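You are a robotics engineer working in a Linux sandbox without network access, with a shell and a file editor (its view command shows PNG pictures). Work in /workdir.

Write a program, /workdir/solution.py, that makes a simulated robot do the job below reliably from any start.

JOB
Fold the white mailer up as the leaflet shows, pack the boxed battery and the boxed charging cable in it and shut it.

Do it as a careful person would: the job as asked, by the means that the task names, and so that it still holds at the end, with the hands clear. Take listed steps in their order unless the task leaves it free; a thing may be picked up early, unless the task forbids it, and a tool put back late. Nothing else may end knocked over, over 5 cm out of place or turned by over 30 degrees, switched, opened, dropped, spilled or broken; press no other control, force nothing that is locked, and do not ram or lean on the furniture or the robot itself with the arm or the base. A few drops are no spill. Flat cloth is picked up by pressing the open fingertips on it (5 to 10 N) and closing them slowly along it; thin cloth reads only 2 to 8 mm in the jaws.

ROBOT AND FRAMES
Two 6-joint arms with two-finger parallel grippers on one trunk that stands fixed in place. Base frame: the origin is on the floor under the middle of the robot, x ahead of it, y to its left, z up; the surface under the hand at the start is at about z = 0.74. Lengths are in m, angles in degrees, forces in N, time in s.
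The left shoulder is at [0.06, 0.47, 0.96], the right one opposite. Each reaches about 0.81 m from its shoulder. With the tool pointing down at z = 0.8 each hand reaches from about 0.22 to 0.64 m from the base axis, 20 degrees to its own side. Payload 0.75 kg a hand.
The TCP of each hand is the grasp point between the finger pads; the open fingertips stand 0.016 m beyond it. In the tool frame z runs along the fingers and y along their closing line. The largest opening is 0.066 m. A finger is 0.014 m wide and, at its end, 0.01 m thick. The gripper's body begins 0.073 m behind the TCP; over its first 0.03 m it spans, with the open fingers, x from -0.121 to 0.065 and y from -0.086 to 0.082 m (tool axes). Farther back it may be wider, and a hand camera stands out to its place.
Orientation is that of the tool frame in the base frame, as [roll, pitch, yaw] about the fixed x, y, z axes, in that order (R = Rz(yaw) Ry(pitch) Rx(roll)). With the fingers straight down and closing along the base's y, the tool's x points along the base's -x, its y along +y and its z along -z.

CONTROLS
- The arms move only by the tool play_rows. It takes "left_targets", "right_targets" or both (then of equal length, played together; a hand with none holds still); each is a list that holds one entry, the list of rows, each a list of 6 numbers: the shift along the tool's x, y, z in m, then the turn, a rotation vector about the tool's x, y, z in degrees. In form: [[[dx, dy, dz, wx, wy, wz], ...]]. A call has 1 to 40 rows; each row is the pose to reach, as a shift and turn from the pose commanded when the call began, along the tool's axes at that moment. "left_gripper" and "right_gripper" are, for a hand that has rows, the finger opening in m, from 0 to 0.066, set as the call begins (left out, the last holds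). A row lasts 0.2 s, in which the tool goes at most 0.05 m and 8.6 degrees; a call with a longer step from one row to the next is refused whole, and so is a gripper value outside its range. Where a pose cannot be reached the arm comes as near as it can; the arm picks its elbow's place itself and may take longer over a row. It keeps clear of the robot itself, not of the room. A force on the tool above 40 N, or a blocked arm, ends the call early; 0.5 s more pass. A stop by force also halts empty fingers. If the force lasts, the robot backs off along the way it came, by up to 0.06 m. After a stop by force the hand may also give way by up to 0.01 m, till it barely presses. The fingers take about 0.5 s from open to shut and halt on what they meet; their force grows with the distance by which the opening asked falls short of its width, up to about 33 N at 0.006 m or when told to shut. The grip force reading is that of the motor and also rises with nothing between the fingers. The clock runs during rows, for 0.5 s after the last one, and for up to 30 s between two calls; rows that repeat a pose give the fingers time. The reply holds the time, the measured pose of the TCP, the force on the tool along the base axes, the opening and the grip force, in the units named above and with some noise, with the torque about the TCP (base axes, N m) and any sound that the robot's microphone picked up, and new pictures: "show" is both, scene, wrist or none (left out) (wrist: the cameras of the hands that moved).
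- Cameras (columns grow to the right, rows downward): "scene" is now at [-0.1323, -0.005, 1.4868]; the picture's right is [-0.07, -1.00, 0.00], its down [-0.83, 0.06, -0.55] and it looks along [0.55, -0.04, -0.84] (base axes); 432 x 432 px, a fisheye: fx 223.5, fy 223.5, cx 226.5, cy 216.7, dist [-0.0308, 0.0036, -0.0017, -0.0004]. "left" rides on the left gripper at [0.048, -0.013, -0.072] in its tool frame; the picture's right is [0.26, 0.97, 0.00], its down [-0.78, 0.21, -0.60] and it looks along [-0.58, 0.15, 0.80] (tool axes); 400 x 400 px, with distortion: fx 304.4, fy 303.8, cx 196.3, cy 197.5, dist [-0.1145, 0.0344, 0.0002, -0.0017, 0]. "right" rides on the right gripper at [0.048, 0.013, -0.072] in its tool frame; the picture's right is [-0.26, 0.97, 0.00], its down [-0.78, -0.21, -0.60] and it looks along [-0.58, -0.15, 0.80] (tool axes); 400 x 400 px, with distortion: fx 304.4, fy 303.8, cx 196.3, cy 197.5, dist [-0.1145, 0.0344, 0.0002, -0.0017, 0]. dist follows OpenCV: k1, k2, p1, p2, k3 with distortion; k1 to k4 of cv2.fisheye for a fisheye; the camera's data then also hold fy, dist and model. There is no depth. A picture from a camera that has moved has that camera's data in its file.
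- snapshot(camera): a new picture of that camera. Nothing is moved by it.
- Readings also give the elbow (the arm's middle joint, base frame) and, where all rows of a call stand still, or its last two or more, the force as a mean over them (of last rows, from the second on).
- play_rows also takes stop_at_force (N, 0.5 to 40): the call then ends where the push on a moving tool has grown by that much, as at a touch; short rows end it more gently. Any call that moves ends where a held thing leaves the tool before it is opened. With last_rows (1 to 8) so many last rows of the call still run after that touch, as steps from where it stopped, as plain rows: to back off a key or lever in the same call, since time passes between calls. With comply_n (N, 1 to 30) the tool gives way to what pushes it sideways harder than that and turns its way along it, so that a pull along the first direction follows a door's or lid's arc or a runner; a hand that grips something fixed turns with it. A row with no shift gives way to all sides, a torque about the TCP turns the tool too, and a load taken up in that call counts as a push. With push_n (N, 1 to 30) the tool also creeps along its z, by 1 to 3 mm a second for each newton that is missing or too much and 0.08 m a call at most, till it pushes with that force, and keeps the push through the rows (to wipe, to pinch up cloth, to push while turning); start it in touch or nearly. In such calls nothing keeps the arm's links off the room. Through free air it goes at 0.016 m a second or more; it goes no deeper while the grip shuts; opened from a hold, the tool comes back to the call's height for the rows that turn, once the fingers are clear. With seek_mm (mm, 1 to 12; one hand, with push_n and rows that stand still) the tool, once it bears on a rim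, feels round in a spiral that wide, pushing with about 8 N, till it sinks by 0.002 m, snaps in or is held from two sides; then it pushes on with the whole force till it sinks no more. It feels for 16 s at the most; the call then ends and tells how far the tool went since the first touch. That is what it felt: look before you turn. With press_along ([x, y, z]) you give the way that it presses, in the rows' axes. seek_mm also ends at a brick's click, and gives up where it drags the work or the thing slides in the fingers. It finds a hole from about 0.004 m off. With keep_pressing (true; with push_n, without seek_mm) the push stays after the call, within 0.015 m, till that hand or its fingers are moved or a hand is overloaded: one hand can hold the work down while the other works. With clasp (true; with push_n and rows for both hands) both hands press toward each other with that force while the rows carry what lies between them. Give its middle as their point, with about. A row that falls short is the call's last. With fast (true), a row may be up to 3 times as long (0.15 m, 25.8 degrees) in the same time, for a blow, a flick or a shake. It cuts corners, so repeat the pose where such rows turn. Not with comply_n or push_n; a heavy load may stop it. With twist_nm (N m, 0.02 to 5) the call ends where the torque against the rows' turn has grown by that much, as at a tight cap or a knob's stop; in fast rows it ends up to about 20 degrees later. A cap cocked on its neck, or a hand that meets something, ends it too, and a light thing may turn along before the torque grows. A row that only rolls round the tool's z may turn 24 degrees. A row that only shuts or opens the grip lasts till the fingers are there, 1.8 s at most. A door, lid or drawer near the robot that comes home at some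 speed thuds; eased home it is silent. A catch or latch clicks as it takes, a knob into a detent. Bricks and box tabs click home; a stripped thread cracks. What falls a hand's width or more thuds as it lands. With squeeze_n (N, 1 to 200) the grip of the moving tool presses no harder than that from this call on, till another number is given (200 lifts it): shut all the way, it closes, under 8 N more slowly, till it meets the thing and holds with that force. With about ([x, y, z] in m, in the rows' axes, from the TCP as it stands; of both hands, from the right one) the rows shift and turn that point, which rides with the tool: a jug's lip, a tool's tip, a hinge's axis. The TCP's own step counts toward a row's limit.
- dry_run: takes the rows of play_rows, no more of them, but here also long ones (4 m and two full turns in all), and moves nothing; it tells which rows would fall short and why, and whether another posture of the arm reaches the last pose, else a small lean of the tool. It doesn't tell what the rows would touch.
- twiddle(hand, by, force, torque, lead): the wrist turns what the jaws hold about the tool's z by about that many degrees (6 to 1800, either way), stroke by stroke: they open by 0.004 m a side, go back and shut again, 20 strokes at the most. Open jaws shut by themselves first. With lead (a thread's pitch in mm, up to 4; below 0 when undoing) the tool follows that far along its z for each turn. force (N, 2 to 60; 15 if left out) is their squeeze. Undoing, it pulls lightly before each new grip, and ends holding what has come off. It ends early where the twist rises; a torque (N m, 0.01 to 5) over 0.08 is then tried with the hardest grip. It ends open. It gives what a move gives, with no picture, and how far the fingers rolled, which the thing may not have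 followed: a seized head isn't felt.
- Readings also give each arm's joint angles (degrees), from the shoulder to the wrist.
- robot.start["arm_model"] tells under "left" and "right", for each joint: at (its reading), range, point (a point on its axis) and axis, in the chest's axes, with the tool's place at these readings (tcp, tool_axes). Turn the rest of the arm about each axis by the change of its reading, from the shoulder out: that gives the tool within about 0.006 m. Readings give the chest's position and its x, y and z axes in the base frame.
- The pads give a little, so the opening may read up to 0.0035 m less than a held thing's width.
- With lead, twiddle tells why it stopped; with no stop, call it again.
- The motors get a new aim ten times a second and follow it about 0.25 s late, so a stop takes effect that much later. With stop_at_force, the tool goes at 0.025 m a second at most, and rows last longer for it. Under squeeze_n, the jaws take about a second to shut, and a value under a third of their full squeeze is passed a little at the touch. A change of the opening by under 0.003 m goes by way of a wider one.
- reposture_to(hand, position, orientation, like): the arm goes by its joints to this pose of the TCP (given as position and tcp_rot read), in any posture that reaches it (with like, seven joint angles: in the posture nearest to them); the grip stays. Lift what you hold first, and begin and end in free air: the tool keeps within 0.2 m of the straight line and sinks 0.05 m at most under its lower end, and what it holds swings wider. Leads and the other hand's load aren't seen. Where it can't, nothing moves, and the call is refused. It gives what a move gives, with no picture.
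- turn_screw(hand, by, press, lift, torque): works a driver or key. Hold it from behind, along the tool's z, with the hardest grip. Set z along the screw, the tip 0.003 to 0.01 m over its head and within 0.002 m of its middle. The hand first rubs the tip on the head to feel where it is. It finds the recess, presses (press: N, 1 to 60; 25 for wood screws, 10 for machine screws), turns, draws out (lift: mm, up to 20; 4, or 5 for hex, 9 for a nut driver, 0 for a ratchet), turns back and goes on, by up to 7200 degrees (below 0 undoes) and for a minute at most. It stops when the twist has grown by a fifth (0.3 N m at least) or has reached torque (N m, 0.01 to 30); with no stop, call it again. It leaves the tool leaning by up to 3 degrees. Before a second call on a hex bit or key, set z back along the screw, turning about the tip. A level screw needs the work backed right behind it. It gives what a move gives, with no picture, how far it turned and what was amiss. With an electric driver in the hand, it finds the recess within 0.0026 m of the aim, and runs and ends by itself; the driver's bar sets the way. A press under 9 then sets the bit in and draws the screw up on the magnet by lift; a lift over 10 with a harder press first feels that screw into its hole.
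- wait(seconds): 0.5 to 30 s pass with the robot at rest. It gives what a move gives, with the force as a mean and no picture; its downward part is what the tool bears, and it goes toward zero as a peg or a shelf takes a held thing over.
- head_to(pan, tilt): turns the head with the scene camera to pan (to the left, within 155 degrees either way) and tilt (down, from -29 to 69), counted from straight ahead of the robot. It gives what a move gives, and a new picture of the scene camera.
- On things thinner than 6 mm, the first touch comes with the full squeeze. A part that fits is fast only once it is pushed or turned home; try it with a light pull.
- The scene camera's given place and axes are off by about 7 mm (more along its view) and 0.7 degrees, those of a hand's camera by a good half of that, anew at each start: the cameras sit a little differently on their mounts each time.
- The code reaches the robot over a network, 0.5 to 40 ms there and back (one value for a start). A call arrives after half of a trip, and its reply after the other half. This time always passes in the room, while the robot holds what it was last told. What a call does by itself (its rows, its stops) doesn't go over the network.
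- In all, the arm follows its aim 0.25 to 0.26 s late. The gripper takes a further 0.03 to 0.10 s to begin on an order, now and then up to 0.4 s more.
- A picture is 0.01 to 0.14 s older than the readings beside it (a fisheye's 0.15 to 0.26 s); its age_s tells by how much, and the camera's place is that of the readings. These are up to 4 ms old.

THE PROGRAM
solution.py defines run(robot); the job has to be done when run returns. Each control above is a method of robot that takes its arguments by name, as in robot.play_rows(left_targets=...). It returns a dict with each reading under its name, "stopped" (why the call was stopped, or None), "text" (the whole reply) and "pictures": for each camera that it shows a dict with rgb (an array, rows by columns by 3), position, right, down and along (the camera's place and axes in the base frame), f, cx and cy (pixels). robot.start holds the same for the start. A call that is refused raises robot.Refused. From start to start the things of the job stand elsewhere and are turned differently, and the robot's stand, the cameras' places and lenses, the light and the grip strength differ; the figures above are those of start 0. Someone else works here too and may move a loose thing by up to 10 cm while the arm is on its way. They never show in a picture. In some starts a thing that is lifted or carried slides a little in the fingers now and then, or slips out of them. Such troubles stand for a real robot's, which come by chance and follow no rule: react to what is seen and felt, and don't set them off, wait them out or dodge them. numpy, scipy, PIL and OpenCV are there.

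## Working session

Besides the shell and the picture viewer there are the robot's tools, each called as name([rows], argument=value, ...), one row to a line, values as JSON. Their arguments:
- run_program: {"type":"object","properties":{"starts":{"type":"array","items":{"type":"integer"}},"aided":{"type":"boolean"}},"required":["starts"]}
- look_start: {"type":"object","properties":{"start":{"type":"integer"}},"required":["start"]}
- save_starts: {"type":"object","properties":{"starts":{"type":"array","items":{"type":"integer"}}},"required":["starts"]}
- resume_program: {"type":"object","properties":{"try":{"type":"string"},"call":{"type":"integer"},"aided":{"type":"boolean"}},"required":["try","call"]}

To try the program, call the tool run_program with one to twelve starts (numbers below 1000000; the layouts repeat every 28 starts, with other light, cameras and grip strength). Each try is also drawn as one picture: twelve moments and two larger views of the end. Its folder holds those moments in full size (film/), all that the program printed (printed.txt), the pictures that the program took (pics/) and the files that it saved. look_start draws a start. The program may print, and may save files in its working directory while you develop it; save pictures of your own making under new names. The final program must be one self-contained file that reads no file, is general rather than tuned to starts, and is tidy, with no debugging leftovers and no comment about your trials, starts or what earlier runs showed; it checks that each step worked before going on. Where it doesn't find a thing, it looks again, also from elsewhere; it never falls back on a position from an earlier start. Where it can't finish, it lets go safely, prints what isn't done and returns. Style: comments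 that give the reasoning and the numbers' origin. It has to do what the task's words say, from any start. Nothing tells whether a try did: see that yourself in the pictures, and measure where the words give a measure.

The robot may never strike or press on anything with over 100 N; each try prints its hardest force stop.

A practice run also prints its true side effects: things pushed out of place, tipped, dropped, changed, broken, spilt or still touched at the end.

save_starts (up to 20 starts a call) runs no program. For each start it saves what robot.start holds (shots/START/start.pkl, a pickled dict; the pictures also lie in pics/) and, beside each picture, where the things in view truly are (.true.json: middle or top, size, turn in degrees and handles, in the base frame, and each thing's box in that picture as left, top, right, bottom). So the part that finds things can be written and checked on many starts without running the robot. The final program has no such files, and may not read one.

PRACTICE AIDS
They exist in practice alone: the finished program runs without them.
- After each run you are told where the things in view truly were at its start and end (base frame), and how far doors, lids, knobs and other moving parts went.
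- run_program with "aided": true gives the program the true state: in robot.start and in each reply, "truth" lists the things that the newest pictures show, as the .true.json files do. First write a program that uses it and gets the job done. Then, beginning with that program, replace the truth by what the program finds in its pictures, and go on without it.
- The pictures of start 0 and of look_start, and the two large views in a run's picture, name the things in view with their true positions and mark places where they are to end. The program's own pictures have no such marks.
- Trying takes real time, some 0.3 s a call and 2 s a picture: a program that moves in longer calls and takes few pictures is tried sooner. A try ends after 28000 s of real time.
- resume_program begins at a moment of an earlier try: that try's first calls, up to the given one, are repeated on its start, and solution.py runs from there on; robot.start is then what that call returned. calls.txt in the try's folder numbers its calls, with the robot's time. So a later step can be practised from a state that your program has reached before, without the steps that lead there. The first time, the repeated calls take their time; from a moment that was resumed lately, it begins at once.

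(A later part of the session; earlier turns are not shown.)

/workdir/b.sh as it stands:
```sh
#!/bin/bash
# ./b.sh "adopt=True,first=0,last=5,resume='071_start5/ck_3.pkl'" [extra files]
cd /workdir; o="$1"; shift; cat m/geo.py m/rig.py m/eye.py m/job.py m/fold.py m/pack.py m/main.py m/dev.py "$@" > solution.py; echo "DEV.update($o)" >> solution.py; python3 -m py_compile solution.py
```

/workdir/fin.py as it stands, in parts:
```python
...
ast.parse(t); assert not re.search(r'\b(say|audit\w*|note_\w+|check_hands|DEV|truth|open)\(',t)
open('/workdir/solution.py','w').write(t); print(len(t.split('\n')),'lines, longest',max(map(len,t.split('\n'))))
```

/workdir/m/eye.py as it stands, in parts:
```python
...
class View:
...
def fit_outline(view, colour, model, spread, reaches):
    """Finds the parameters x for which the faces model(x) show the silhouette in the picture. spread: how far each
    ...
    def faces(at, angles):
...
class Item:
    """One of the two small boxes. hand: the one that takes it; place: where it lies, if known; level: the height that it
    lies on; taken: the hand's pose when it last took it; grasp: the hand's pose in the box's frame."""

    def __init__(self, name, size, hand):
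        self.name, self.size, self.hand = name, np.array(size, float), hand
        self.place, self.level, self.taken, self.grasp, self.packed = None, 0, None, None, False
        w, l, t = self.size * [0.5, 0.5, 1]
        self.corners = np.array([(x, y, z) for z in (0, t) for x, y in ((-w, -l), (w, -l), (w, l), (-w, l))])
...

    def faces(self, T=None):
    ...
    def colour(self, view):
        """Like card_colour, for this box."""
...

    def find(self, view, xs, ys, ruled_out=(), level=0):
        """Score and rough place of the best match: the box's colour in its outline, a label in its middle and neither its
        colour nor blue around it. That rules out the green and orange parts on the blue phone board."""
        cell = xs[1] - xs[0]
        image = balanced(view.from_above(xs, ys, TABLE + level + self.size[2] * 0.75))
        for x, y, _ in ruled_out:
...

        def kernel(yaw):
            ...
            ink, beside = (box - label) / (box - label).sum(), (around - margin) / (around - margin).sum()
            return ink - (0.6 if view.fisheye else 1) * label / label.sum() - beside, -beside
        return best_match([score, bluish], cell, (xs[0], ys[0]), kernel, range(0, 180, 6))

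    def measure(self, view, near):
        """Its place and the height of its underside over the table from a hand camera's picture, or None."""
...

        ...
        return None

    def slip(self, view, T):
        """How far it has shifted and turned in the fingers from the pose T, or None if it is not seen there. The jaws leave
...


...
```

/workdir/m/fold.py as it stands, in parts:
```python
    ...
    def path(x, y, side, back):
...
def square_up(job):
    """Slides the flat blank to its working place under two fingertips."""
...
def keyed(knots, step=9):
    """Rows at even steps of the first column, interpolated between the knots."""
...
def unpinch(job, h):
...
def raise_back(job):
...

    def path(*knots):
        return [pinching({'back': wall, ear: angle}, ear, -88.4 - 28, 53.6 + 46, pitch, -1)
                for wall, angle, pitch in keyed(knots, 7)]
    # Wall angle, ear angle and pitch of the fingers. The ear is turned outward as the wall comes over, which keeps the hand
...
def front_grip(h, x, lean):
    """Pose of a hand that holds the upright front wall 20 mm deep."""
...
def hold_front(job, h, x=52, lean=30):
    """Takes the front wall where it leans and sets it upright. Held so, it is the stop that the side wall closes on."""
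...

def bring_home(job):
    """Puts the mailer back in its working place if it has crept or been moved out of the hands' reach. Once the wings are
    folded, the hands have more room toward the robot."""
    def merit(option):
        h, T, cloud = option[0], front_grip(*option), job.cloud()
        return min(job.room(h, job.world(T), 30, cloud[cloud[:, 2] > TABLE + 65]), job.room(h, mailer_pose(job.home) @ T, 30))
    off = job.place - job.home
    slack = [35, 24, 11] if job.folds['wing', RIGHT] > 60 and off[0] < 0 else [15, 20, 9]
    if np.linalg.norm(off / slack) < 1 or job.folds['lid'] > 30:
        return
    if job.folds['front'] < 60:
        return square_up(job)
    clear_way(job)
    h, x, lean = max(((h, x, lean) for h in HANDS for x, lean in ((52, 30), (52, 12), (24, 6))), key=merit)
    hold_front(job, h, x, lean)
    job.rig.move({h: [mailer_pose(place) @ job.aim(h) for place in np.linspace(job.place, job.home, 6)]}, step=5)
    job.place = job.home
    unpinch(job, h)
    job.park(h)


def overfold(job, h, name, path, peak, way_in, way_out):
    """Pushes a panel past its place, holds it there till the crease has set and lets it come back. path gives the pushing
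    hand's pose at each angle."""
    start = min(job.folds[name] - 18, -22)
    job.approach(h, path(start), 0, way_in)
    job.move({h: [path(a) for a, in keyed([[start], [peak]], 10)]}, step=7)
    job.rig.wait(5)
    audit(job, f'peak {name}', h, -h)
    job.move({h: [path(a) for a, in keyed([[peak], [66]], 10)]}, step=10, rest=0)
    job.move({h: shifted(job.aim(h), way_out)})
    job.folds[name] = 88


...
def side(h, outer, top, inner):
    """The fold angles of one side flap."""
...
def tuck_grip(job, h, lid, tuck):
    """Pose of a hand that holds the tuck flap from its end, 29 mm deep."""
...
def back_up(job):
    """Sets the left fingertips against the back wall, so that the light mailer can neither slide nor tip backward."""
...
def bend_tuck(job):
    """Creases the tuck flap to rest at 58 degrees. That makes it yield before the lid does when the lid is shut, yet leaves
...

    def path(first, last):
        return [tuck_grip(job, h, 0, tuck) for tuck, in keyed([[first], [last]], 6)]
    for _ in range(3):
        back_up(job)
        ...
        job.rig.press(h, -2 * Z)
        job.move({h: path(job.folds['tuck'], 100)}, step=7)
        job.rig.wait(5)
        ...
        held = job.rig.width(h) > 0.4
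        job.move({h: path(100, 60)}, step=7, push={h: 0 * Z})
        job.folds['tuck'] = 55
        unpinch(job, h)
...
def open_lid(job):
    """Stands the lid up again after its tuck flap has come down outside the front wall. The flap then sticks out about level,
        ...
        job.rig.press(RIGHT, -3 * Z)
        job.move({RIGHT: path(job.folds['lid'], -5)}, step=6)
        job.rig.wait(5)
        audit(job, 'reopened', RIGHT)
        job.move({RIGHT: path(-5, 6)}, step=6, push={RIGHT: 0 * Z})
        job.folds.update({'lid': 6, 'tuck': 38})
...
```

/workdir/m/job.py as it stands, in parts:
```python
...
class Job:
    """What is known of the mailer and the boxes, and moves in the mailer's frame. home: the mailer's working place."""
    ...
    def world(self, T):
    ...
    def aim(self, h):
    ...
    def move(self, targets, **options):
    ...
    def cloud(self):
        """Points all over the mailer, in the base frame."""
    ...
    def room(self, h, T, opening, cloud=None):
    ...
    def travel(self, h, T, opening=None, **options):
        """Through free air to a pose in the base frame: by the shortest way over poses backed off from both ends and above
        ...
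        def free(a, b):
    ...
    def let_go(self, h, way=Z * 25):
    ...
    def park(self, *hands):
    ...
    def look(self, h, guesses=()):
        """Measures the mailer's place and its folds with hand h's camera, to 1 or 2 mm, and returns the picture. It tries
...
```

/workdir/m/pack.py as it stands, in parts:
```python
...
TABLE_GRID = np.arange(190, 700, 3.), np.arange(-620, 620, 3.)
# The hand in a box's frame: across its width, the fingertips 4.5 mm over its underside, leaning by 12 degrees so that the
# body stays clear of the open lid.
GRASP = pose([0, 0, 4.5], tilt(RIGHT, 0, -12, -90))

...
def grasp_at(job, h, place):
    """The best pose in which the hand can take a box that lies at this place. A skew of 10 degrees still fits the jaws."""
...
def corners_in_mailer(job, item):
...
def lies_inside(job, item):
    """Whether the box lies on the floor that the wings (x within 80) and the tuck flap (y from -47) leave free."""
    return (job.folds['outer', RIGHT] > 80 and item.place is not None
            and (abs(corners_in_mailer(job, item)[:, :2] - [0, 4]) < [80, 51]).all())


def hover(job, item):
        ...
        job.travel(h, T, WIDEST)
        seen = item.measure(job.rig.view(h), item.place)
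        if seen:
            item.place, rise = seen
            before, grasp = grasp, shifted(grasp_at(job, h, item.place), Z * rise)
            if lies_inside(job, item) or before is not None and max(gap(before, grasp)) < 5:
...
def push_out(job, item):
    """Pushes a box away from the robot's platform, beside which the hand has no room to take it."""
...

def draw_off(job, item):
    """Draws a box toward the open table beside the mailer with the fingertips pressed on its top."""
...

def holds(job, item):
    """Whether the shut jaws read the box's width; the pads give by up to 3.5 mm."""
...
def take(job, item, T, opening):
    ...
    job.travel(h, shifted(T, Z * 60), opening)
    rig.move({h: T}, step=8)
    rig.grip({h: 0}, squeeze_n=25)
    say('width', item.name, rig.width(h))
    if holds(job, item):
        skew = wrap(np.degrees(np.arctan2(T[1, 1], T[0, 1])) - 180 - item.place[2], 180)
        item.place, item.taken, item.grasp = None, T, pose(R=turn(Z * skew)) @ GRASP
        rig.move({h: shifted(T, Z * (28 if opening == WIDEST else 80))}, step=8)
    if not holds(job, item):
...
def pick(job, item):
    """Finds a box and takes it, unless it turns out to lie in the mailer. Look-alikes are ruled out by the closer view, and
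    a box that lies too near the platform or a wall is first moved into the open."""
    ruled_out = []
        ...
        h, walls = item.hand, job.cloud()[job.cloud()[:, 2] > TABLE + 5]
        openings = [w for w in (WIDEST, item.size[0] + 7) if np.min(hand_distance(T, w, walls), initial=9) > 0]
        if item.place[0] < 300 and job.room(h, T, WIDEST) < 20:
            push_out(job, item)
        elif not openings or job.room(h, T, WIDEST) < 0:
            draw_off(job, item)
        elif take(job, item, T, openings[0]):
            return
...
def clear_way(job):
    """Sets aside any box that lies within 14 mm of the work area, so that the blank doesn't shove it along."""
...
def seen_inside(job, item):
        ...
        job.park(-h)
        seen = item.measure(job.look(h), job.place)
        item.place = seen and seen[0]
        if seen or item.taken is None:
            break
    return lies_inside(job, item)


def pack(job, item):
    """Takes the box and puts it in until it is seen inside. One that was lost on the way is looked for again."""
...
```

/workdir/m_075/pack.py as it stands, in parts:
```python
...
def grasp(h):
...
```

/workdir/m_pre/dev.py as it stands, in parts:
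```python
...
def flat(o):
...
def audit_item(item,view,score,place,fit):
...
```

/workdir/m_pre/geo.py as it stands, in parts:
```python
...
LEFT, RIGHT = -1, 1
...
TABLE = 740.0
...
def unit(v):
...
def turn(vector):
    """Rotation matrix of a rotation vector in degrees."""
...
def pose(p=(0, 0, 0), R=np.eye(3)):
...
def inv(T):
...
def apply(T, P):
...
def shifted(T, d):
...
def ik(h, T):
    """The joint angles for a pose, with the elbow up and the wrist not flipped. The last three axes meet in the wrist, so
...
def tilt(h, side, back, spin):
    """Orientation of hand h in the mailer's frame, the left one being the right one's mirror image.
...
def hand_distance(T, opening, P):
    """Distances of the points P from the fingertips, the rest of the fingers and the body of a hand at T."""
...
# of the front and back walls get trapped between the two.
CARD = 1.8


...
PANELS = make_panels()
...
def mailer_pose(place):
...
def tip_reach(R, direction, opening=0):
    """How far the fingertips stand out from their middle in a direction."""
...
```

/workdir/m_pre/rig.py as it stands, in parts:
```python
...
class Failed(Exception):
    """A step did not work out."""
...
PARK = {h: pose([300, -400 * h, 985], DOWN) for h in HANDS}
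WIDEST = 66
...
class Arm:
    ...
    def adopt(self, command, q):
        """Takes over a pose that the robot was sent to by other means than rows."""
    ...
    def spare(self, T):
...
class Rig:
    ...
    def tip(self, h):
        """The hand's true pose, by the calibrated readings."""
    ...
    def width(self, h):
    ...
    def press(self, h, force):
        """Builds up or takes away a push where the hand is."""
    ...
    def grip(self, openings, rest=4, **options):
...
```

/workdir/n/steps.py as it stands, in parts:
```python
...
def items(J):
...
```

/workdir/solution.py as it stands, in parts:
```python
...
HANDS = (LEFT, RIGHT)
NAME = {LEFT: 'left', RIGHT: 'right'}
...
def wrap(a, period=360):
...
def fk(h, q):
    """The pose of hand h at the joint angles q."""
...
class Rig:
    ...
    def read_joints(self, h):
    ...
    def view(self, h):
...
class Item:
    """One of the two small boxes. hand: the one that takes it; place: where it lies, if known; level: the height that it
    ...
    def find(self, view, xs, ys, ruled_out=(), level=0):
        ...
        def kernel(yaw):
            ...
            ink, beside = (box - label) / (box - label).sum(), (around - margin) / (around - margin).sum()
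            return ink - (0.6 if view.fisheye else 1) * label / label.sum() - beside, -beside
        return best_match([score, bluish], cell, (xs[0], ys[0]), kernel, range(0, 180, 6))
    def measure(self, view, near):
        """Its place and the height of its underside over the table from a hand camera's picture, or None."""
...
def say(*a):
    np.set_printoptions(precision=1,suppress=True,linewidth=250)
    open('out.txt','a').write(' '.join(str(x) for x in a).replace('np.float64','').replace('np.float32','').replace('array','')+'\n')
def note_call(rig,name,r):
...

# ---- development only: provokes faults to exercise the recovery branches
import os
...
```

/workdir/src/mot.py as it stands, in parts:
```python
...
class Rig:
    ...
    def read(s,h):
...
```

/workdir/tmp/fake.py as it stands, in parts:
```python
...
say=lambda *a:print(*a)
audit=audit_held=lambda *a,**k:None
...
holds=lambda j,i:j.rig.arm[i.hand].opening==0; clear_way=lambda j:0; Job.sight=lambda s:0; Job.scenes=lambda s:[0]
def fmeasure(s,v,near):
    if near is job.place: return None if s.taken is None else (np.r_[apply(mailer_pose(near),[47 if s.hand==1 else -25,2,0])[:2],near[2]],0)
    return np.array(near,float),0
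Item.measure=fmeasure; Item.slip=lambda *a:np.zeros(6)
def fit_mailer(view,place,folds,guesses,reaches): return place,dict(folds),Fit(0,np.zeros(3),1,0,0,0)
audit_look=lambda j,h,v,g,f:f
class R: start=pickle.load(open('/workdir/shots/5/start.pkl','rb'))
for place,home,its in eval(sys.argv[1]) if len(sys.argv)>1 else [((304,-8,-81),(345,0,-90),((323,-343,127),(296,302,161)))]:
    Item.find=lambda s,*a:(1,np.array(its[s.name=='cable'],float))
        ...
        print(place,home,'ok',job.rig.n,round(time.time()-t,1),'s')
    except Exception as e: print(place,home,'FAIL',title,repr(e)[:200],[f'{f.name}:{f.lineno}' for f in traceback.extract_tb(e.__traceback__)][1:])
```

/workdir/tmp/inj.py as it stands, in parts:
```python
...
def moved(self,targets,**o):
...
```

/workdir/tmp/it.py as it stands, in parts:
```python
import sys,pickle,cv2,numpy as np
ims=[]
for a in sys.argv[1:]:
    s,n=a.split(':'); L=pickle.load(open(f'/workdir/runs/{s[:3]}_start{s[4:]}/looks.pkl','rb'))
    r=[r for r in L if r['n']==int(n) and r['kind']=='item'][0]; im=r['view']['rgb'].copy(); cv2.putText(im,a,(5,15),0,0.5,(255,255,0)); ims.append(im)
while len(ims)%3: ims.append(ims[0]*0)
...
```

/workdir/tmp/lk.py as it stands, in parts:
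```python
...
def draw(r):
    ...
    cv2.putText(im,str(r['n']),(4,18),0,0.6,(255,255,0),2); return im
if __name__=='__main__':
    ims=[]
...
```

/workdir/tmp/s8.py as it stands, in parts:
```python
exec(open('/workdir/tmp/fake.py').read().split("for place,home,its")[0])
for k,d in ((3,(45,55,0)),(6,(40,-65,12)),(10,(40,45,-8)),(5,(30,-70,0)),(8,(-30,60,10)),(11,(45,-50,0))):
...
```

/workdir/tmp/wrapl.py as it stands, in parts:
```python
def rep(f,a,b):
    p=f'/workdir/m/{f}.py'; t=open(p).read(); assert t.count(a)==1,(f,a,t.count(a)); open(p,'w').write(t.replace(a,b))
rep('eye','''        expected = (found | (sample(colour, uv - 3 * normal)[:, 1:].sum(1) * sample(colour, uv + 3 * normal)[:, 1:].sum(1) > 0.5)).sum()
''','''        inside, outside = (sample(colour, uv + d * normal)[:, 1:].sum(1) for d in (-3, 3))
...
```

View /workdir/tmp/a.png

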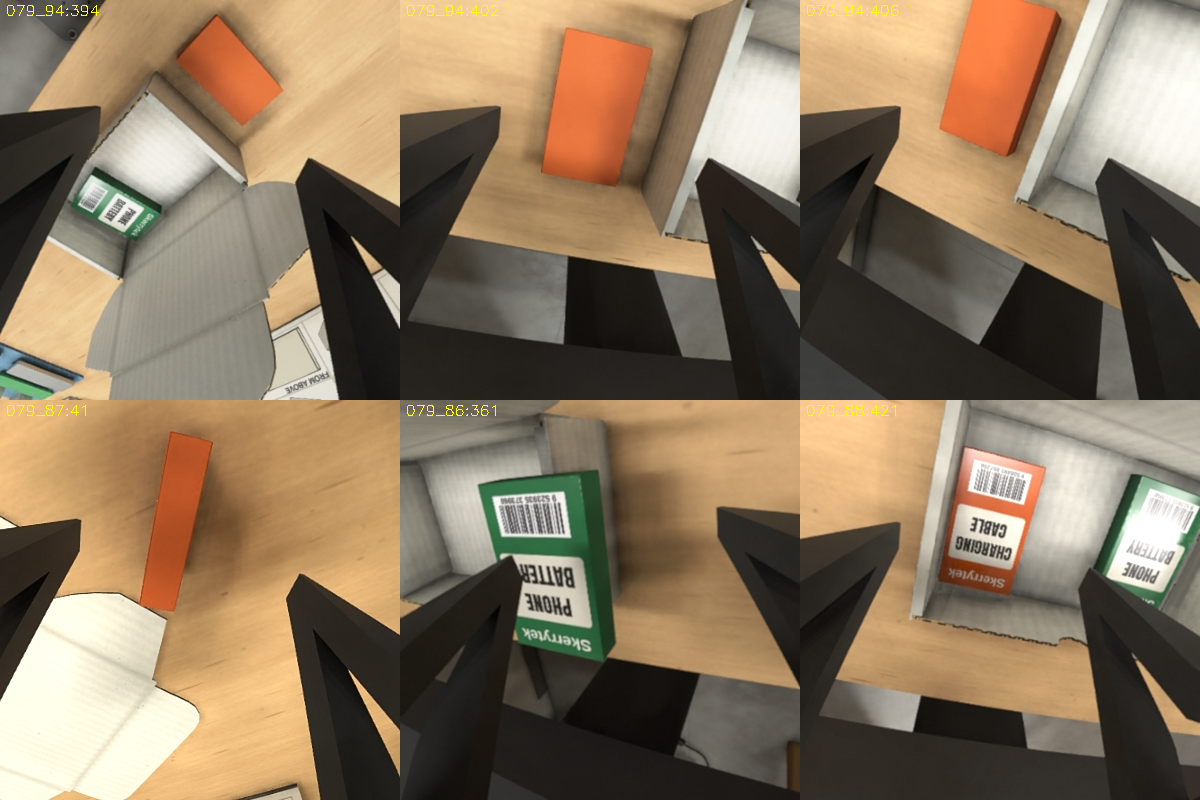

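```bash
cd /workdir; export OMP_NUM_THREADS=1; nproc; cat > tmp/evi.py <<'EOF'
import sys,glob,pickle
from multiprocessing import Pool
src=open('/workdir/solution.py').read().split('# ---- development only')[0].replace("(0.6 if view.fisheye else 1) * label","LW[0] * label"); LW=[1]
exec(src); audit_item=lambda *a:None
def mk(d):
    v=object.__new__(View); v.rgb=d['rgb'].astype(np.float32); v.smooth=cv2.GaussianBlur(v.rgb,(0,0),0.8)+1; v.K,v.dist,v.fisheye,v.camera=d['K'],d['dist'],d['fisheye'],d['camera']; return v
def one(f):
    out=[]
    for r in pickle.load(open(f,'rb')):
        if r['kind']!='item' or r['tplace'] is None: continue
        v=mk(r['view']); it=Item(r['name'],(52,84,16) if r['name']=='battery' else (46,80,18),1); row=[]
        for w in (1,0):
            LW[0]=w; s=it.measure(v,r['place'])
            e=None if s is None else s[0]-r['tplace']
            row.append(None if s is None else round(max(abs(e[0]),abs(e[1]),abs(wrap(e[2],180))),1))
        out.append((f.split('/')[-2],r['n'],r['name'],*row))
    return out
if __name__=='__main__':
    R=sum(Pool(8).map(one,sorted(glob.glob('/workdir/runs/07[679]*/looks.pkl'))),[])
    c=lambda e:'none' if e is None else 'ok' if e<6 else 'WRONG'
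    import collections; print(collections.Counter((c(r[3]),c(r[4])) for r in R))
    print([(r[0][:3]+r[0][9:],r[1],r[2][0],r[3],r[4]) for r in R if c(r[3])!=c(r[4]) or c(r[3])=='WRONG'].__repr__().replace('np.float64','').replace("'",''))
EOF
time python3 tmp/evi.py
```

```text
1
Counter({('ok', 'ok'): 343, ('none', 'none'): 135, ('none', 'ok'): 25, ('WRONG', 'WRONG'): 6, ('ok', 'none'): 4, ('WRONG', 'none'): 3, ('none', 'WRONG'): 1})
[(07615, 364, c, (6.0), (6.0)), (07615, 366, c, (6.2), (6.2)), (07738, 349, c, (2.2), None), (07738, 351, c, (2.0), None), (07763, 375, c, (5.5), None), (07986, 357, b, (16.0), None), (07986, 361, b, (89.9), (89.9)), (07986, 372, b, (16.6), None), (07986, 376, b, (90.0), (90.0)), (07986, 387, b, (16.3), None), (07986, 391, b, (90.0), (90.0)), (07987, 65, c, None, (8.2)), (07988, 364, b, (14.6), (14.6)), (07988, 462, c, None, (1.7)), (07988, 507, c, None, (1.5)), (07994, 347, c, (2.3), None), (07994, 394, c, None, (2.3)), (07994, 402, c, None, (1.7)), (07994, 404, c, None, (1.6)), (07994, 406, c, None, (1.8)), (07994, 408, c, None, (1.4)), (07994, 410, c, None, (1.4)), (07994, 426, c, None, (2.5)), (07994, 434, c, None, (1.5)), (07994, 436, c, None, (1.5)), (07994, 438, c, None, (1.9)), (07994, 440, c, None, (1.3)), (07994, 442, c, None, (1.4)), (07994, 458, c, None, (2.3)), (07994, 466, c, None, (1.5)), (07994, 468, c, None, (1.4)), (07994, 470, c, None, (2.1)), (07994, 472, c, None, (1.6)), (07994, 474, c, None, (1.3)), (07994, 508, c, None, (1.3)), (07994, 512, c, None, (1.4)), (07994, 514, c, None, (1.9)), (07994, 516, c, None, (1.4)), (07994, 518, c, None, (1.4))]
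real	4m59.926s
user	9m23.157s
sys	0m5.382s
```

```bash
cd /workdir; export OMP_NUM_THREADS=1; tail -4 runs/079_start94/out.txt | cut -c1-220; cat > tmp/zt.py <<'EOF'
import glob,pickle
exec(open('/workdir/solution.py').read().split('# ---- development only')[0])
out=[]
for f in sorted(glob.glob('/workdir/runs/07[789]*/log.pkl')):
    L=pickle.load(open(f,'rb'))
    for a,b in zip(L,L[1:]):
        for h in HANDS:
            k=NAME[h]+'_gripper_width'
            if k in a['r'] and k in b['r'] and a['r'][k]>0.052 and a['arm'][h]['opening']>50 and 0.036<b['r'][k]<0.0525 and b['r'][NAME[h]+'_grasp_force']>10 and a['arm'][h]['q'] is not None:
                rig=object.__new__(Rig); rig.last=a['r']; z=a['arm'][h]['zero']
                e=fk(h,rig.read_joints(h)+z)[2,3]-fk(h,a['arm'][h]['q']+z)[2,3]; out.append((round(e,1),f.split('/')[-2],a['n']))
out.sort(); print(len(out),out[:2],out[-6:])
EOF
python3 tmp/zt.py
```

```text
RESYNC -1 9.59123555551656 5.332074588144211
TROUBLE 524 Failed('it found no way there; nothing moved') ['<lambda>:1872', 'pack:1834', 'pick:1719', 'hover:1655', 'travel:988', 'swing:470', 'reposture:385', 'call:361']
T 525 trouble off [ 0.7  0.4 -0.6] 
FAIL Failed('gave up') []
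90 [(np.float64(-2.4), '077_start42', 396), (np.float64(-2.3), '077_start67', 343)] [(np.float64(0.6), '079_start88', 425), (np.float64(0.6), '079_start88', 470), (np.float64(0.7), '078_start21765', 264), (np.float64(0.8), '077_start46', 349), (np.float64(1.8), '079_start90', 355), (np.float64(14.2), '079_start87', 33)]
```

```bash
cd /workdir; cat > tmp/ed2.py <<'EOF'
exec(open('/workdir/tmp/wrapl.py').read().split("rep('eye'")[0])
rep('eye','''    """One of the two small boxes. hand: the one that takes it; place: where it lies, if known; level: the height that it
    lies on; taken: the hand's pose when it last took it; grasp: the hand's pose in the box's frame."""
''','''    """One of the two small boxes. hand: the one that takes it; place: where it lies, if known; level: the height that it
    lies on; standing: whether it is on its edge; taken: the hand's pose when it last went to take it; grasp: the hand's pose
    in the box's frame."""
''')
rep('eye','''        self.place, self.level, self.taken, self.grasp, self.packed = None, 0, None, None, False
''','''        self.place, self.level, self.standing = None, 0, False
        self.taken, self.grasp, self.packed = None, None, False
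''')
rep('eye','''    def find(self, view, xs, ys, ruled_out=(), level=0):
        """Score and rough place of the best match: the box's colour in its outline, a label in its middle and neither its
        colour nor blue around it. That rules out the green and orange parts on the blue phone board."""
''','''    def find(self, view, xs, ys, ruled_out=(), level=0, labelled=0.6):
        """Score and rough place of the best match: the box's colour in its outline, a label in its middle and neither its
        colour nor blue around it. That rules out the green and orange parts on the blue phone board. labelled: how much the
        label counts; the head's camera blurs it."""
''')
rep('eye',"ink - (0.6 if view.fisheye else 1) * label","ink - labelled * label")
t=open('/workdir/m/eye.py').read(); a=t.index('    def measure(self, view, near):'); b=t.index('    def slip(self')
t=t[:a]+'''    def match(self, view, near, level, labelled):
        """Fits its outline in a hand camera's picture: the share that fits, its place and the height of its underside."""
        def model(x):
            return self.faces(shifted(mailer_pose(place + x[:3]), Z * (level + x[3])))
        around = np.arange(-160, 160, 2.)
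        score, place = self.find(view, near[0] + around, near[1] + around, (), level, labelled)
        fit = fit_outline(view, self.colour(view), model, [6, 6, 6, 3], (16, 8, 4, 4))
        audit_item(self, view, score, place, fit)
        if fit and score > 0.15 and fit.share > 0.45 and max(fit.doubt[:3]) < 2 and abs(fit.x[3]) < 9:
            return fit.share, place + fit.x[:3], level + fit.x[3]
        return 0, None, 0

    def measure(self, view, near):
        """Updates its place from a hand camera's picture. Returns the height of its underside, or None if it isn't seen."""
        best = max((self.match(view, near, level, 1) for level in {self.level, 0}), key=lambda found: found[0])
        self.standing = False
        # Once handled it may have fallen: label down, onto the mailer's wall or on its edge. That has to fit clearly better.
        if self.taken is not None and best[0] < 0.8:
            bar = max(best[0] + 0.15, 0.7)
            for box, level in ((self, 0), (self, WALL), (Item(self.name, self.size[::-1], self.hand), 0)):
                other = box.match(view, near, level, 0)
                if other[0] > bar:
                    best, bar, self.standing = other, other[0], box is not self
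        if best[1] is None:
            return None
        self.place = best[1]
        return best[2]

'''+t[b:]; open('/workdir/m/eye.py','w').write(t)
rep('geo','''CARD = 1.8
''','''CARD, WALL = 1.8, 58 + 1.8
''')
rep('pack','''    return (job.folds['outer', RIGHT] > 80 and item.place is not None
''','''    return (job.folds['outer', RIGHT] > 80 and item.place is not None and not item.standing
''')
rep('pack','''        seen = item.measure(job.rig.view(h), item.place)
        if seen:
            item.place, rise = seen
''','''        rise = item.measure(job.rig.view(h), item.place)
        if rise is not None:
''')
rep('pack','''        seen = item.measure(job.look(h), job.place)
        item.place = seen and seen[0]
        if seen or item.taken is None:
            break
    return lies_inside(job, item)
''','''        if item.measure(job.look(h), job.place) is not None:
            return lies_inside(job, item)
        if item.taken is None:
            break
    item.place = None
    return False
''')
t=open('/workdir/m/pack.py').read(); a=t.index('def draw_off(job, item):'); b=t.index('def holds(')
t=t[:a]+'''def draw(job, item, grasp):
    """Draws a box along with the fingertips pressed on its top: in the mailer to 6 mm inside the free floor, else toward the
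    open table. One that stands on its edge is drawn crosswise, which lays it flat."""
    h, corners = item.hand, corners_in_mailer(job, item)[:, :2]
    if (abs(corners.mean(0)) < PANELS['floor'][3][1, :2]).all():
        low, high = FREE_FLOOR + [[6], [-6]]
        way = mailer_pose(job.place)[:3, :2] @ (np.maximum(low - corners.min(0), 0) + np.minimum(high - corners.max(0), 0))
    else:
        way = 70 * unit([job.home[0] + 50 - item.place[0], -280 * h - item.place[1], 0])
    if item.standing:
        across = mailer_pose(item.place)[:3, 0]
        way = 40 * across * np.sign(across @ way or across[1] * h)
    top = grasp[:3, 3] + Z * (item.size[0 if item.standing else 2] - GRASP[2, 3])

    def merit(T):
        return min(min(job.room(h, P, 0, job.cloud()), 10 * job.rig.arm[h].spare(P))
                   for P in (T, shifted(T, way), shifted(T, Z * 50)))
    leans = [(side, back, spin) for side in (0, 12) for back in (-12, -25, 10) for spin in (-90, 0, 90)]
    T = max((pose(top + Z * tip_reach(R, Z), R) for R in (turn(Z * job.place[2]) @ tilt(h, *lean) for lean in leans)), key=merit)
    job.travel(h, shifted(T, Z * 50), 0)
    job.rig.move({h: [shifted(T, Z * 8), T]}, step=8)
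    job.rig.press(h, -4 * Z)
    job.rig.move({h: shifted(T, way)}, step=4, rest=3)
    job.let_go(h, Z * 50)
    audit(job, 'packed', h)


'''+t[b:]; open('/workdir/m/pack.py','w').write(t)
rep('pack','''    """Whether the box lies on the floor that the wings (x within 80) and the tuck flap (y from -47) leave free."""
    return (job.folds['outer', RIGHT] > 80 and item.place is not None and not item.standing
            and (abs(corners_in_mailer(job, item)[:, :2] - [0, 4]) < [80, 51]).all())
''','''    if job.folds['outer', RIGHT] < 80 or item.place is None or item.standing:
        return False
    corners = corners_in_mailer(job, item)[:, :2]
    return (corners > FREE_FLOOR[0]).all() and (corners < FREE_FLOOR[1]).all()
''')
rep('pack','''GRASP = pose(''','''GRASP = pose(''')
rep('pack','''# The hand in a box's frame:''','''# The corners of that part of the mailer's floor which the wings and the tuck flap leave free.
FREE_FLOOR = np.array([[-80, -47], [80, 55]])
# The hand in a box's frame:''')
rep('pack','''    rig.move({h: T}, step=8)
    rig.grip({h: 0}, squeeze_n=25)
    say('width', item.name, rig.width(h))
    if holds(job, item):
        skew = wrap(np.degrees(np.arctan2(T[1, 1], T[0, 1])) - 180 - item.place[2], 180)
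        item.place, item.taken, item.grasp = None, T, pose(R=turn(Z * skew)) @ GRASP
''','''    item.taken = T
    rig.move({h: T}, step=8)
    # A finger that has landed on the box stays 11 mm too high, and shutting would then tip the box up.
    if rig.tip(h)[2, 3] < T[2, 3] + 6:
        rig.grip({h: 0}, squeeze_n=25)
    say('width', item.name, rig.width(h))
    if holds(job, item):
        skew = wrap(np.degrees(np.arctan2(T[1, 1], T[0, 1])) - 180 - item.place[2], 180)
        item.place, item.grasp = None, pose(R=turn(Z * skew)) @ GRASP
''')
rep('pack','''        openings = [w for w in (WIDEST, item.size[0] + 7) if np.min(hand_distance(T, w, walls), initial=9) > 0]
        if item.place[0] < 300 and job.room(h, T, WIDEST) < 20:
            push_out(job, item)
        elif not openings or job.room(h, T, WIDEST) < 0:
            draw_off(job, item)
''','''        openings = [wide for wide in (WIDEST, item.size[0] + 7)
                    if np.min([hand_distance(T, w, walls) for w in (wide, item.size[0])], initial=9) > 0]
        if item.place[0] < 300 and job.room(h, T, WIDEST) < 20:
            push_out(job, item)
        elif item.standing or not openings or job.room(h, T, WIDEST) < 0:
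            draw(job, item, T)
''')
rep('pack','''    a box that lies too near the platform or a wall is first moved into the open."""''','''    a box that lies too near the platform or a wall, or stands on its edge, is first moved."""''')
rep('fold','''    def path(first, last):
        return [tuck_grip(job, h, 0, tuck) for tuck, in keyed([[first], [last]], 6)]
''','''    def path(*knots):
        return [tuck_grip(job, h, lid, tuck) for tuck, lid in keyed(knots, 6)]
''')
rep('fold',"job.move({h: path(job.folds['tuck'], 100)}, step=7)","job.move({h: path((job.folds['tuck'], 0), (100, 0))}, step=7)")
rep('fold','''        job.move({h: path(100, 60)}, step=7, push={h: 0 * Z})
''','''        # It is let go with the lid where that rests; a lid that sprang after the fingers would be caught by them.
        job.move({h: path((100, 0), (60, max(job.folds['lid'], 0)))}, step=7, push={h: 0 * Z})
''')
rep('fold','''path(job.folds['lid'], -5)}''','''path(job.folds['lid'], -12)}''')
rep('fold','''path(-5, 6)}''','''path(-12, 6)}''')
t=open('/workdir/m/fold.py').read(); a=t.index('def bring_home(job):'); b=t.index('def overfold(')
t=t[:a]+'''def bring_home(job):
    """Puts the mailer back in its working place if it has crept or been moved out of the hands' reach. It is taken by the
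    front wall or, once the bent tuck flap hangs over that, by a side wall."""
    def merit(option):
        (h, T), cloud = option, job.cloud()
        return min(job.room(h, job.world(T), 30, cloud[cloud[:, 2] > TABLE + 65]), job.room(h, mailer_pose(job.home) @ T, 30),
                   10 * job.rig.arm[h].spare(job.world(shifted(T, -T[:3, 2] * 45))))
    off = job.place - job.home
    # Once the wings are folded, the hands have more room toward the robot.
    slack = [35, 24, 11] if job.folds['wing', RIGHT] > 60 and off[0] < 0 else [15, 20, 9]
    if np.linalg.norm(off / slack) < 1 or job.folds['lid'] > 30:
        return
    if job.folds['front'] < 60:
        return square_up(job)
    clear_way(job)
    if job.folds['tuck'] < 20:
        grips = [(h, x, lean) for h in HANDS for x, lean in ((52, 30), (52, 12), (24, 6))]
        h, x, lean = max(grips, key=lambda grip: merit((grip[0], front_grip(*grip))))
        hold_front(job, h, x, lean)
    else:
        grips = [(h, pose([h * 88.3, -32, 44], tilt(h, 0, back, spin))) for h in HANDS for back in (-25, -35) for spin in (-90, 90)]
        h, T = max(grips, key=merit)
        if not pinch(job, h, T, 30):
            job.look(h)
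            raise Failed('the fingers missed the side wall')
    job.rig.move({h: [mailer_pose(place) @ job.aim(h) for place in np.linspace(job.place, job.home, 6)]}, step=5)
    job.place = job.home
    unpinch(job, h)
    job.park(h)


'''+t[b:]; open('/workdir/m/fold.py','w').write(t)
EOF
python3 tmp/ed2.py; grep -n "item.taken\|\.taken" m/*.py | cut -c1-160
python3 - <<'EOF'
t=open('/workdir/tmp/fake.py').read()
a=t.index('def fmeasure'); b=t.index('Item.measure=')
t=t[:a]+'''def fmeasure(s,v,near):
    if near is job.place:
        if s.taken is None: return None
        s.place=np.r_[apply(mailer_pose(near),[47 if s.hand==1 else -25,2,0])[:2],near[2]]
    else: s.place=np.array(near,float)
    return 0
'''+t[b:]; open('/workdir/tmp/fake.py','w').write(t)
EOF
./b.sh ""; export OMP_NUM_THREADS=1; cat > tmp/s9.py <<'EOF'
exec(open('/workdir/tmp/fake.py').read().split("for place,home,its")[0])
def fresh(**f):
    job=Job(R); job.home=np.array((355,0,-90.)); job.place=np.array((348,0,-90.)); job.folds.update({'front':89,'back':86,**side(1,90,90,90),**side(-1,90,90,90),**{(n+' ear',h):90 for n in('front','back') for h in HANDS},**f})
    for h in HANDS: job.rig.arm[h].q=ik(h,PARK[h]); job.rig.arm[h].adopt(PARK[h],ik(h,PARK[h]))
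    return job
err=lambda e:(repr(e)[:100],[f'{f.name}:{f.lineno}' for f in traceback.extract_tb(e.__traceback__)][1:])
_p=pinch
def pinch(job,h,T,*a):
    c=job.cloud(); print('  grip',h,ik(h,job.world(T)).round(),'room',round(job.room(h,job.world(T),30,c[c[:,2]>TABLE+65]))); return _p(job,h,T,*a)
for d in ((45,-50,0),(40,45,-8),(-20,60,10),(-30,-50,-15),(90,0,20)):
    job=fresh(tuck=55,lid=8); job.folds.update({('wing',1):94,('wing',-1):94}); job.place=job.place+d
    try: bring_home(job); print(d,'ok')
    except Exception as e: print(d,'FAIL',*err(e))
pinch=_p
for x in (335,370):
    job=fresh(tuck=35,lid=58); job.place[0]=x; job.folds.update({('wing',1):94,('wing',-1):94})
    try: back_up(job); open_lid(job); bend_tuck(job); print('reopen ok')
    except Exception as e: print('reopen FAIL',*err(e))
_t=Job.travel
def tr(s,h,T,o=None,**k):
    c=s.cloud(); print('  room',round(s.room(h,shifted(T,-Z*50),0,c)),'R',(inv(mailer_pose(s.place))@T)[:3,2].round(2),end=' '); return _t(s,h,T,o,**k)
Job.travel=tr
for k,x,y,yaw,st in ((0,58,-8,0,0),(1,-62,-8,0,0),(0,42,20,90,0),(1,-40,-25,90,0),(1,-120,-7,0,0),(0,120,0,20,0),(1,-250,30,50,1),(1,-60,0,0,1),(0,60,0,0,1)):
    job=fresh(); it=job.items[k]; it.standing=st; it.place=np.r_[apply(mailer_pose(job.place),[x,y,0])[:2],yaw-90]
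    try: draw(job,it,grasp_at(job,it.hand,it.place)); print(k,x,y,yaw,st,'ok',job.aim(it.hand)[:3,3].round())
    except Exception as e: print(k,x,y,yaw,st,'FAIL',*err(e))
EOF
python3 tmp/s9.py
```

```text
m/eye.py:268:        self.taken, self.grasp, self.packed = None, None, False
m/eye.py:328:        if self.taken is not None and best[0] < 0.8:
m/main.py:11:                if item.hand == h and item.place is None and item.taken is not None and holds(job, item):
m/main.py:12:                    job.travel(h, shifted(item.taken, Z * 28))
m/main.py:13:                    rig.move({h: item.taken}, step=8)
m/pack.py:117:    item.taken = T
m/pack.py:246:        if item.taken is None:
  grip -1 [ 68.  39.  91. -47.  46. 100.] room 0
(45, -50, 0) ok
  grip -1 [ 60.  26. 117. -66.  30. 109.] room 0
(40, 45, -8) ok
  grip 1 [ 73.  35.  99. -52.  40. 102.] room 0
(-20, 60, 10) ok
  grip -1 [ 72.  32. 105. -56.  35. 101.] room 0
(-30, -50, -15) ok
  grip -1 [ 65.  42.  85. -42.  58. 110.] room 0
(90, 0, 20) ok
reopen ok
reopen ok
  room 5 R [ 0.   0.2 -1. ] 0 58 -8 0 0 ok [48.  1. 67.]
  room 3 R [ 0.   0.2 -1. ] 1 -62 -8 0 0 ok [-51.  -1.  69.]
  room 13 R [ 0.   0.4 -0.9] 0 42 20 90 0 ok [32. 20. 69.]
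  room 0 R [ 0.   0.2 -1. ] 1 -40 -25 90 0 ok [-34. -18.  70.]
  room 17 R [ 0.2  0.2 -1. ] 1 -120 -7 0 0 ok [-185.   19.   72.]
  room 11 R [-0.2  0.2 -1. ] 0 120 0 20 0 ok [186.  23.  70.]
  room 46 R [ 0.2 -0.2 -1. ] 1 -250 30 50 1 ok [-224.   61.   99.]
  room 14 R [ 0.   0.4 -0.9] 1 -60 0 0 1 ok [-20.   0.  99.]
  room 16 R [ 0.   0.4 -0.9] 0 60 0 0 1 ok [ 20.   0. 105.]
```

```bash
cd /workdir; export OMP_NUM_THREADS=1; cat > tmp/s10.py <<'EOF'
exec(open('/workdir/tmp/s9.py').read().split("_p=pinch")[0])
job=fresh(tuck=55,lid=8); job.folds.update({('wing',1):94,('wing',-1):94}); c=job.cloud(); hi=c[c[:,2]>TABLE+65]
for y,z in ((-32,44),(-40,46)):
  for back in (-15,-25,-35,-45):
    for spin in (-90,90):
        T=job.world(pose([88.3,y,z],tilt(1,0,back,spin))); print(y,back,spin,'cloud',np.round([d.min() for d in hand_distance(T,30,hi)]),'other',round(job.room(1,T,30)),'spare',round(job.rig.arm[1].spare(T)),round(job.rig.arm[1].spare(shifted(T,-T[:3,2]*45))))
EOF
python3 tmp/s10.py
```

```text
-32 -15 -90 cloud [44. 26. -5.] other 11 spare 32 38
-32 -15 90 cloud [ 44.  26. -14.] other 92 spare 32 38
-32 -25 -90 cloud [51. 38.  7.] other -30 spare 29 34
-32 -25 90 cloud [ 51.  38. -10.] other 66 spare 29 34
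-32 -35 -90 cloud [57. 47. 20.] other -30 spare 30 35
-32 -35 90 cloud [57. 47.  0.] other 29 spare 30 35
-32 -45 -90 cloud [57. 54. 35.] other -30 spare 34 40
-32 -45 90 cloud [57. 54. 20.] other 11 spare 34 40
-40 -15 -90 cloud [51. 34.  1.] other 15 spare 32 38
-40 -15 90 cloud [ 51.  34. -14.] other 82 spare 32 38
-40 -25 -90 cloud [58. 46. 13.] other -30 spare 29 35
-40 -25 90 cloud [58. 46. -8.] other 53 spare 29 35
-40 -35 -90 cloud [62. 54. 26.] other -30 spare 31 36
-40 -35 90 cloud [62. 54.  6.] other 17 spare 31 36
-40 -45 -90 cloud [61. 60. 42.] other -30 spare 35 40
-40 -45 90 cloud [61. 60. 27.] other -5 spare 35 40
```

```bash
cd /workdir; export OMP_NUM_THREADS=1; cat > tmp/ed3.py <<'EOF'
exec(open('/workdir/tmp/wrapl.py').read().split("rep('eye'")[0])
rep('fold','''        grips = [(h, pose([h * 88.3, -32, 44], tilt(h, 0, back, spin))) for h in HANDS for back in (-25, -35) for spin in (-90, 90)]
        h, T = max(grips, key=merit)
        if not pinch(job, h, T, 30):
            job.look(h)
            raise Failed('the fingers missed the side wall')
''','''        h, T = max(((h, pose([h * 88.3, -32, 44], tilt(h, 0, back, 90))) for h in HANDS for back in (-37, -41, -45)), key=merit)
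        if merit((h, T)) < 0 or not pinch(job, h, T, 30):
            job.look(h)
            raise Failed('a side wall could not be taken')
''')
EOF
python3 tmp/ed3.py; ./b.sh ""; python3 tmp/s9.py | head -10; cat > tmp/evi.py <<'EOF'
import sys,glob,pickle
from multiprocessing import Pool
exec(open('/workdir/solution.py').read().split('# ---- development only')[0]); audit_item=lambda *a:None
def mk(d):
    v=object.__new__(View); v.rgb=d['rgb'].astype(np.float32); v.smooth=cv2.GaussianBlur(v.rgb,(0,0),0.8)+1; v.K,v.dist,v.fisheye,v.camera=d['K'],d['dist'],d['fisheye'],d['camera']; return v
def one(f):
    out=[]
    for r in pickle.load(open(f,'rb')):
        if r['kind']!='item' or r['tplace'] is None: continue
        v=mk(r['view']); it=Item(r['name'],(52,84,16) if r['name']=='battery' else (46,80,18),1); it.taken=1
        s=it.measure(v,r['place']); e=None if s is None else it.place-r['tplace']
        out.append((f.split('/')[-2],r['n'],r['name'],None if s is None else round(max(abs(e[0]),abs(e[1]),abs(wrap(e[2],180))),1),'S' if it.standing else 'W' if s and s>40 else ''))
    return out
if __name__=='__main__':
    R=sum(Pool(3).map(one,sorted(glob.glob('/workdir/runs/07[679]*/looks.pkl'))),[])
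    c=lambda e:'none' if e is None else 'ok' if e<6.5 else 'WRONG'
    import collections; print(collections.Counter((c(r[3]),r[4]) for r in R))
    print([(r[0][:3]+r[0][9:],r[1],r[2][0],r[3],r[4]) for r in R if r[4] or c(r[3])=='WRONG'].__repr__().replace('np.float64','').replace("'",''))
EOF
time python3 tmp/evi.py
```

```text
  grip -1 [ 71.  41.  93. -63.  49. 116.] room 20
(45, -50, 0) ok
  grip 1 [ 74.  43.  89. -57.  57. 118.] room 20
(40, 45, -8) ok
  grip 1 [ 73.  35. 100. -56.  41. 106.] room 4
(-20, 60, 10) ok
  grip -1 [ 72.  33. 106. -60.  36. 106.] room 4
(-30, -50, -15) ok
  grip 1 [ 54.  34. 109. -95.  23. 121.] room 20
(90, 0, 20) ok
Counter({('ok', ''): 374, ('none', ''): 117, ('ok', 'S'): 17, ('ok', 'W'): 6, ('WRONG', 'W'): 2, ('WRONG', ''): 1})
[(07746, 329, c, (37.8), W), (07985, 405, c, (43.6), W), (07986, 357, b, (1.8), W), (07986, 361, b, (1.1), W), (07986, 372, b, (1.9), W), (07986, 376, b, (1.0), W), (07986, 387, b, (1.6), W), (07986, 391, b, (1.2), W), (07987, 41, c, (3.0), S), (07987, 43, c, (2.9), S), (07987, 45, c, (1.9), S), (07987, 47, c, (3.1), S), (07987, 49, c, (2.9), S), (07987, 59, c, (3.0), S), (07987, 65, c, (3.3), S), (07987, 86, c, (2.9), S), (07987, 88, c, (2.9), S), (07987, 90, c, (1.6), S), (07987, 92, c, (3.3), S), (07987, 94, c, (3.0), S), (07987, 113, c, (2.9), S), (07987, 115, c, (3.1), S), (07987, 117, c, (1.7), S), (07987, 119, c, (3.2), S), (07987, 121, c, (3.0), S), (07988, 364, b, (14.6), )]
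real	5m44.966s
user	10m25.855s
sys	0m3.:00s
```

```bash
cd /workdir; export OMP_NUM_THREADS=1; cat > tmp/evj.py <<'EOF'
exec(open('/workdir/tmp/evi.py').read().split("def one")[0])
np.set_printoptions(precision=1,suppress=True)
for a in sys.argv[1:]:
    s,n=a.split(':'); r=[r for r in pickle.load(open(f'/workdir/runs/{s[:3]}_start{s[4:]}/looks.pkl','rb')) if r['n']==int(n) and r['kind']=='item'][0]
    def audit_item(it,v,score,place,fit): print('   ',round(score,2),fit and (round(fit.share,2),len(fit.index),fit.doubt[:4],fit.x[3].round(1),place+fit.x[:3]-r['tplace']))
    it=Item(r['name'],(52,84,16) if r['name']=='battery' else (46,80,18),1); it.taken=1; print(a); it.measure(mk(r['view']),r['place'])
EOF
python3 tmp/evj.py 077_46:329 079_85:405 079_88:364 079_86:357 | sed 's/np.float64//g; s/array//g'; python3 tmp/it.py 077_46:329 079_85:405 079_88:364
```

```text
077_46:329
    0.26 ((1.0), 62, ([2. , 0.8, 0.8, 2.8]), (0.6), ([ 1.4, -0.2, -0.5]))
    0.32 ((1.0), 62, ([2. , 0.8, 0.8, 2.8]), (0.8), ([ 1.3, -0.3, -0.5]))
    0.21 ((1.0), 50, ([2. , 0.8, 1. , 2.8]), (0.4), ([-37.8, -13.7,  -0.4]))
    0.58 ((0.19), 14, ([5.7, 3. , 5.5, 3. ]), (0.0), ([-21. , -20.6,   6.2]))
079_85:405
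    0.34 ((0.25), 40, ([2.3, 2.1, 3.4, 2.8]), (-0.4), ([-65.8,   0.9,   0.1]))
    0.34 ((0.25), 40, ([2.3, 2.1, 3.4, 2.8]), (-0.4), ([-65.8,   0.9,   0.1]))
    0.3 ((0.92), 73, ([1.9, 0.4, 0.7, 2.8]), (2.0), ([-43.6,  -5.5,   0.2]))
    0.36 ((0.13), 22, ([2.4, 1.3, 4.4, 2.8]), (-0.3), ([-54.7, -25.7, -82.5]))
079_88:364
    0.54 ((1.0), 200, ([0.2, 0.1, 0.3, 0.4]), (-2.4), ([-14.6,  -4.6, 178.4]))
079_86:357
    0.25 ((0.55), 108, ([0.4, 0.7, 0.6, 2.6]), (-1.0), ([ 7.4, 16. , -0.3]))
    0.49 ((0.45), 90, ([1.6, 0.8, 1. , 2.9]), (-0.1), ([50.1, 29.5, 88.6]))
    0.56 ((0.99), 200, ([0.3, 0.3, 0.4, 0.8]), (-0.8), ([ 1.8,  1.4, -0.3]))
    0.53 ((0.42), 82, ([0.6, 0.8, 0.8, 2.9]), (1.2), ([ 5.8, -2.5, -0.5]))
```

View /workdir/tmp/a.png

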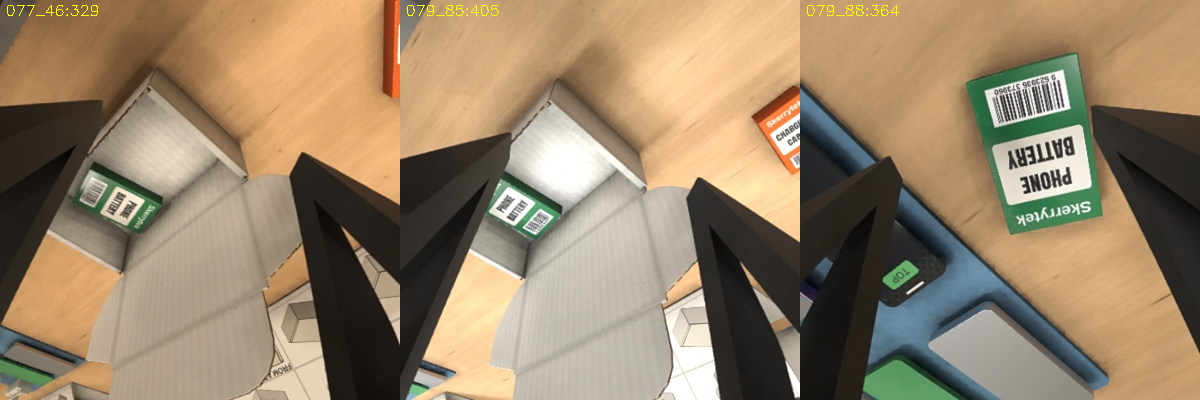

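```bash
cd /workdir; grep -B6 -A6 "^I 364" runs/079_start88/out.txt | cut -c1-170; cat lg.py | head -20; python3 - <<'EOF'
import pickle,numpy as np
np.set_printoptions(precision=1,suppress=True,linewidth=200)
for e in pickle.load(open('/workdir/runs/079_start88/log.pkl','rb')):
    if 362<=e['n']<=367: r=e['r']; print(e['n'],e['name'],r.get('time_s'),r.get('right_position'),r.get('right_joint angles'),e['arm'][1]['q'],r.get('right_wrist_force'))
EOF
```

```text
L 355 share 0.83 n 106 doubt 0.5 moved [-1.2  0.6  0.6] err [ 1.2 -0.6 -0.6] 
== 6 pack the battery call 355 t 731.6 real 1576
L 358 share 0.85 n 108 doubt 0.5 moved [-1.2  0.6  0.6] err [ 1.1 -0.3 -0.6] 
I 358 battery score 0.03 None err [-62.3 503.7  21. ]
sight battery 0.43 [ 322. -380.   60.]
I 362 battery score 0.54 share 1.00 n 181 z -1.9 err [-0.4 -0.5 -0.6]
I 364 battery score 0.55 share 1.00 n 200 z -2.4 err [-14.6  -4.6  -1.6]
I 366 battery score 0.44 share 0.90 n 142 z -2.4 err [-0.5 -2.4 -0.2]
I 368 battery score 0.37 share 1.00 n 142 z -2.7 err [ 0.9  0.3 -0.2]
width battery 51.2
H 375 battery w 51.2 ((1.0), ([-0.2, -1.6,  0.6, -0.1, -0.3, -0.2])) (([-1.1, -1.6,  2.5]), 0)
L 385 share 0.84 n 107 doubt 0.5 moved [-1.1  0.3  0.6] err [ 1.3 -0.6 -0.6] 
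I 385 battery score 0.56 share 0.64 n 126 z -2.1 err [2.7 2.4 1.1]
import pickle,sys,glob
exec(open('/workdir/n/geo.py').read())
np.set_printoptions(precision=1,suppress=True,linewidth=200)
d=sys.argv[3] if len(sys.argv)>3 else sorted(glob.glob('/workdir/runs/*'))[-1]
L=pickle.load(open(d+'/log.pkl','rb'))
for e in L:
    r=e['r']
    if 'left_position' not in r or not int(sys.argv[1])<=e['n']<=int(sys.argv[2]): continue
    for h in HANDS:
        a=e['arm'][h]; R=Rotation.from_euler('xyz',r[NAME[h]+'_tcp_rot'],degrees=True).as_matrix()
        T=pose(np.array(r[NAME[h]+'_position'])*1000,R)@pose([0,0,16]); q=ik(h,T)
        print(e['n'],e['name'][:5],NAME[h][0],'dq',q-a['q'],'lag',a['lag'],'dp',T[:3,3]-fk(h,a['q'])[:3,3],'F',r[NAME[h]+'_wrist_force'],'w',r[NAME[h]+'_gripper_width'])
362 snapshot None None None [ 12.3   6.3 127.1  11.2  56.5  38.5] None
363 play_rows 741.5 [0.3248, -0.3742, 0.822] [13.3, 11.1, 0.0, 127.9, 11.8, 51.3, 35.6] [ 13.3  10.8 128.1  11.6  51.2  36. ] [3.8, 1.2, 6.7]
364 snapshot None None None [ 13.3  10.8 128.1  11.6  51.2  36. ] None
365 play_rows 744.0 [0.3843, -0.3355, 0.8425] [25.3, 29.2, 0.0, 96.2, -4.9, 82.2, 53.9] [25.4 29.1 96.3 -5.  82.2 54. ] [-14.2, -7.4, 0.3]
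366 snapshot None None None [25.4 29.1 96.3 -5.  82.2 54. ] None
367 play_rows 747.5 [0.417, -0.4051, 0.8452] [-5.0, 16.4, 0.0, 118.3, 36.8, 53.4, 1.5] [ -5.1  16.3 118.4  36.8  53.5   1.3] [14.2, -0.4, -4.4]
```

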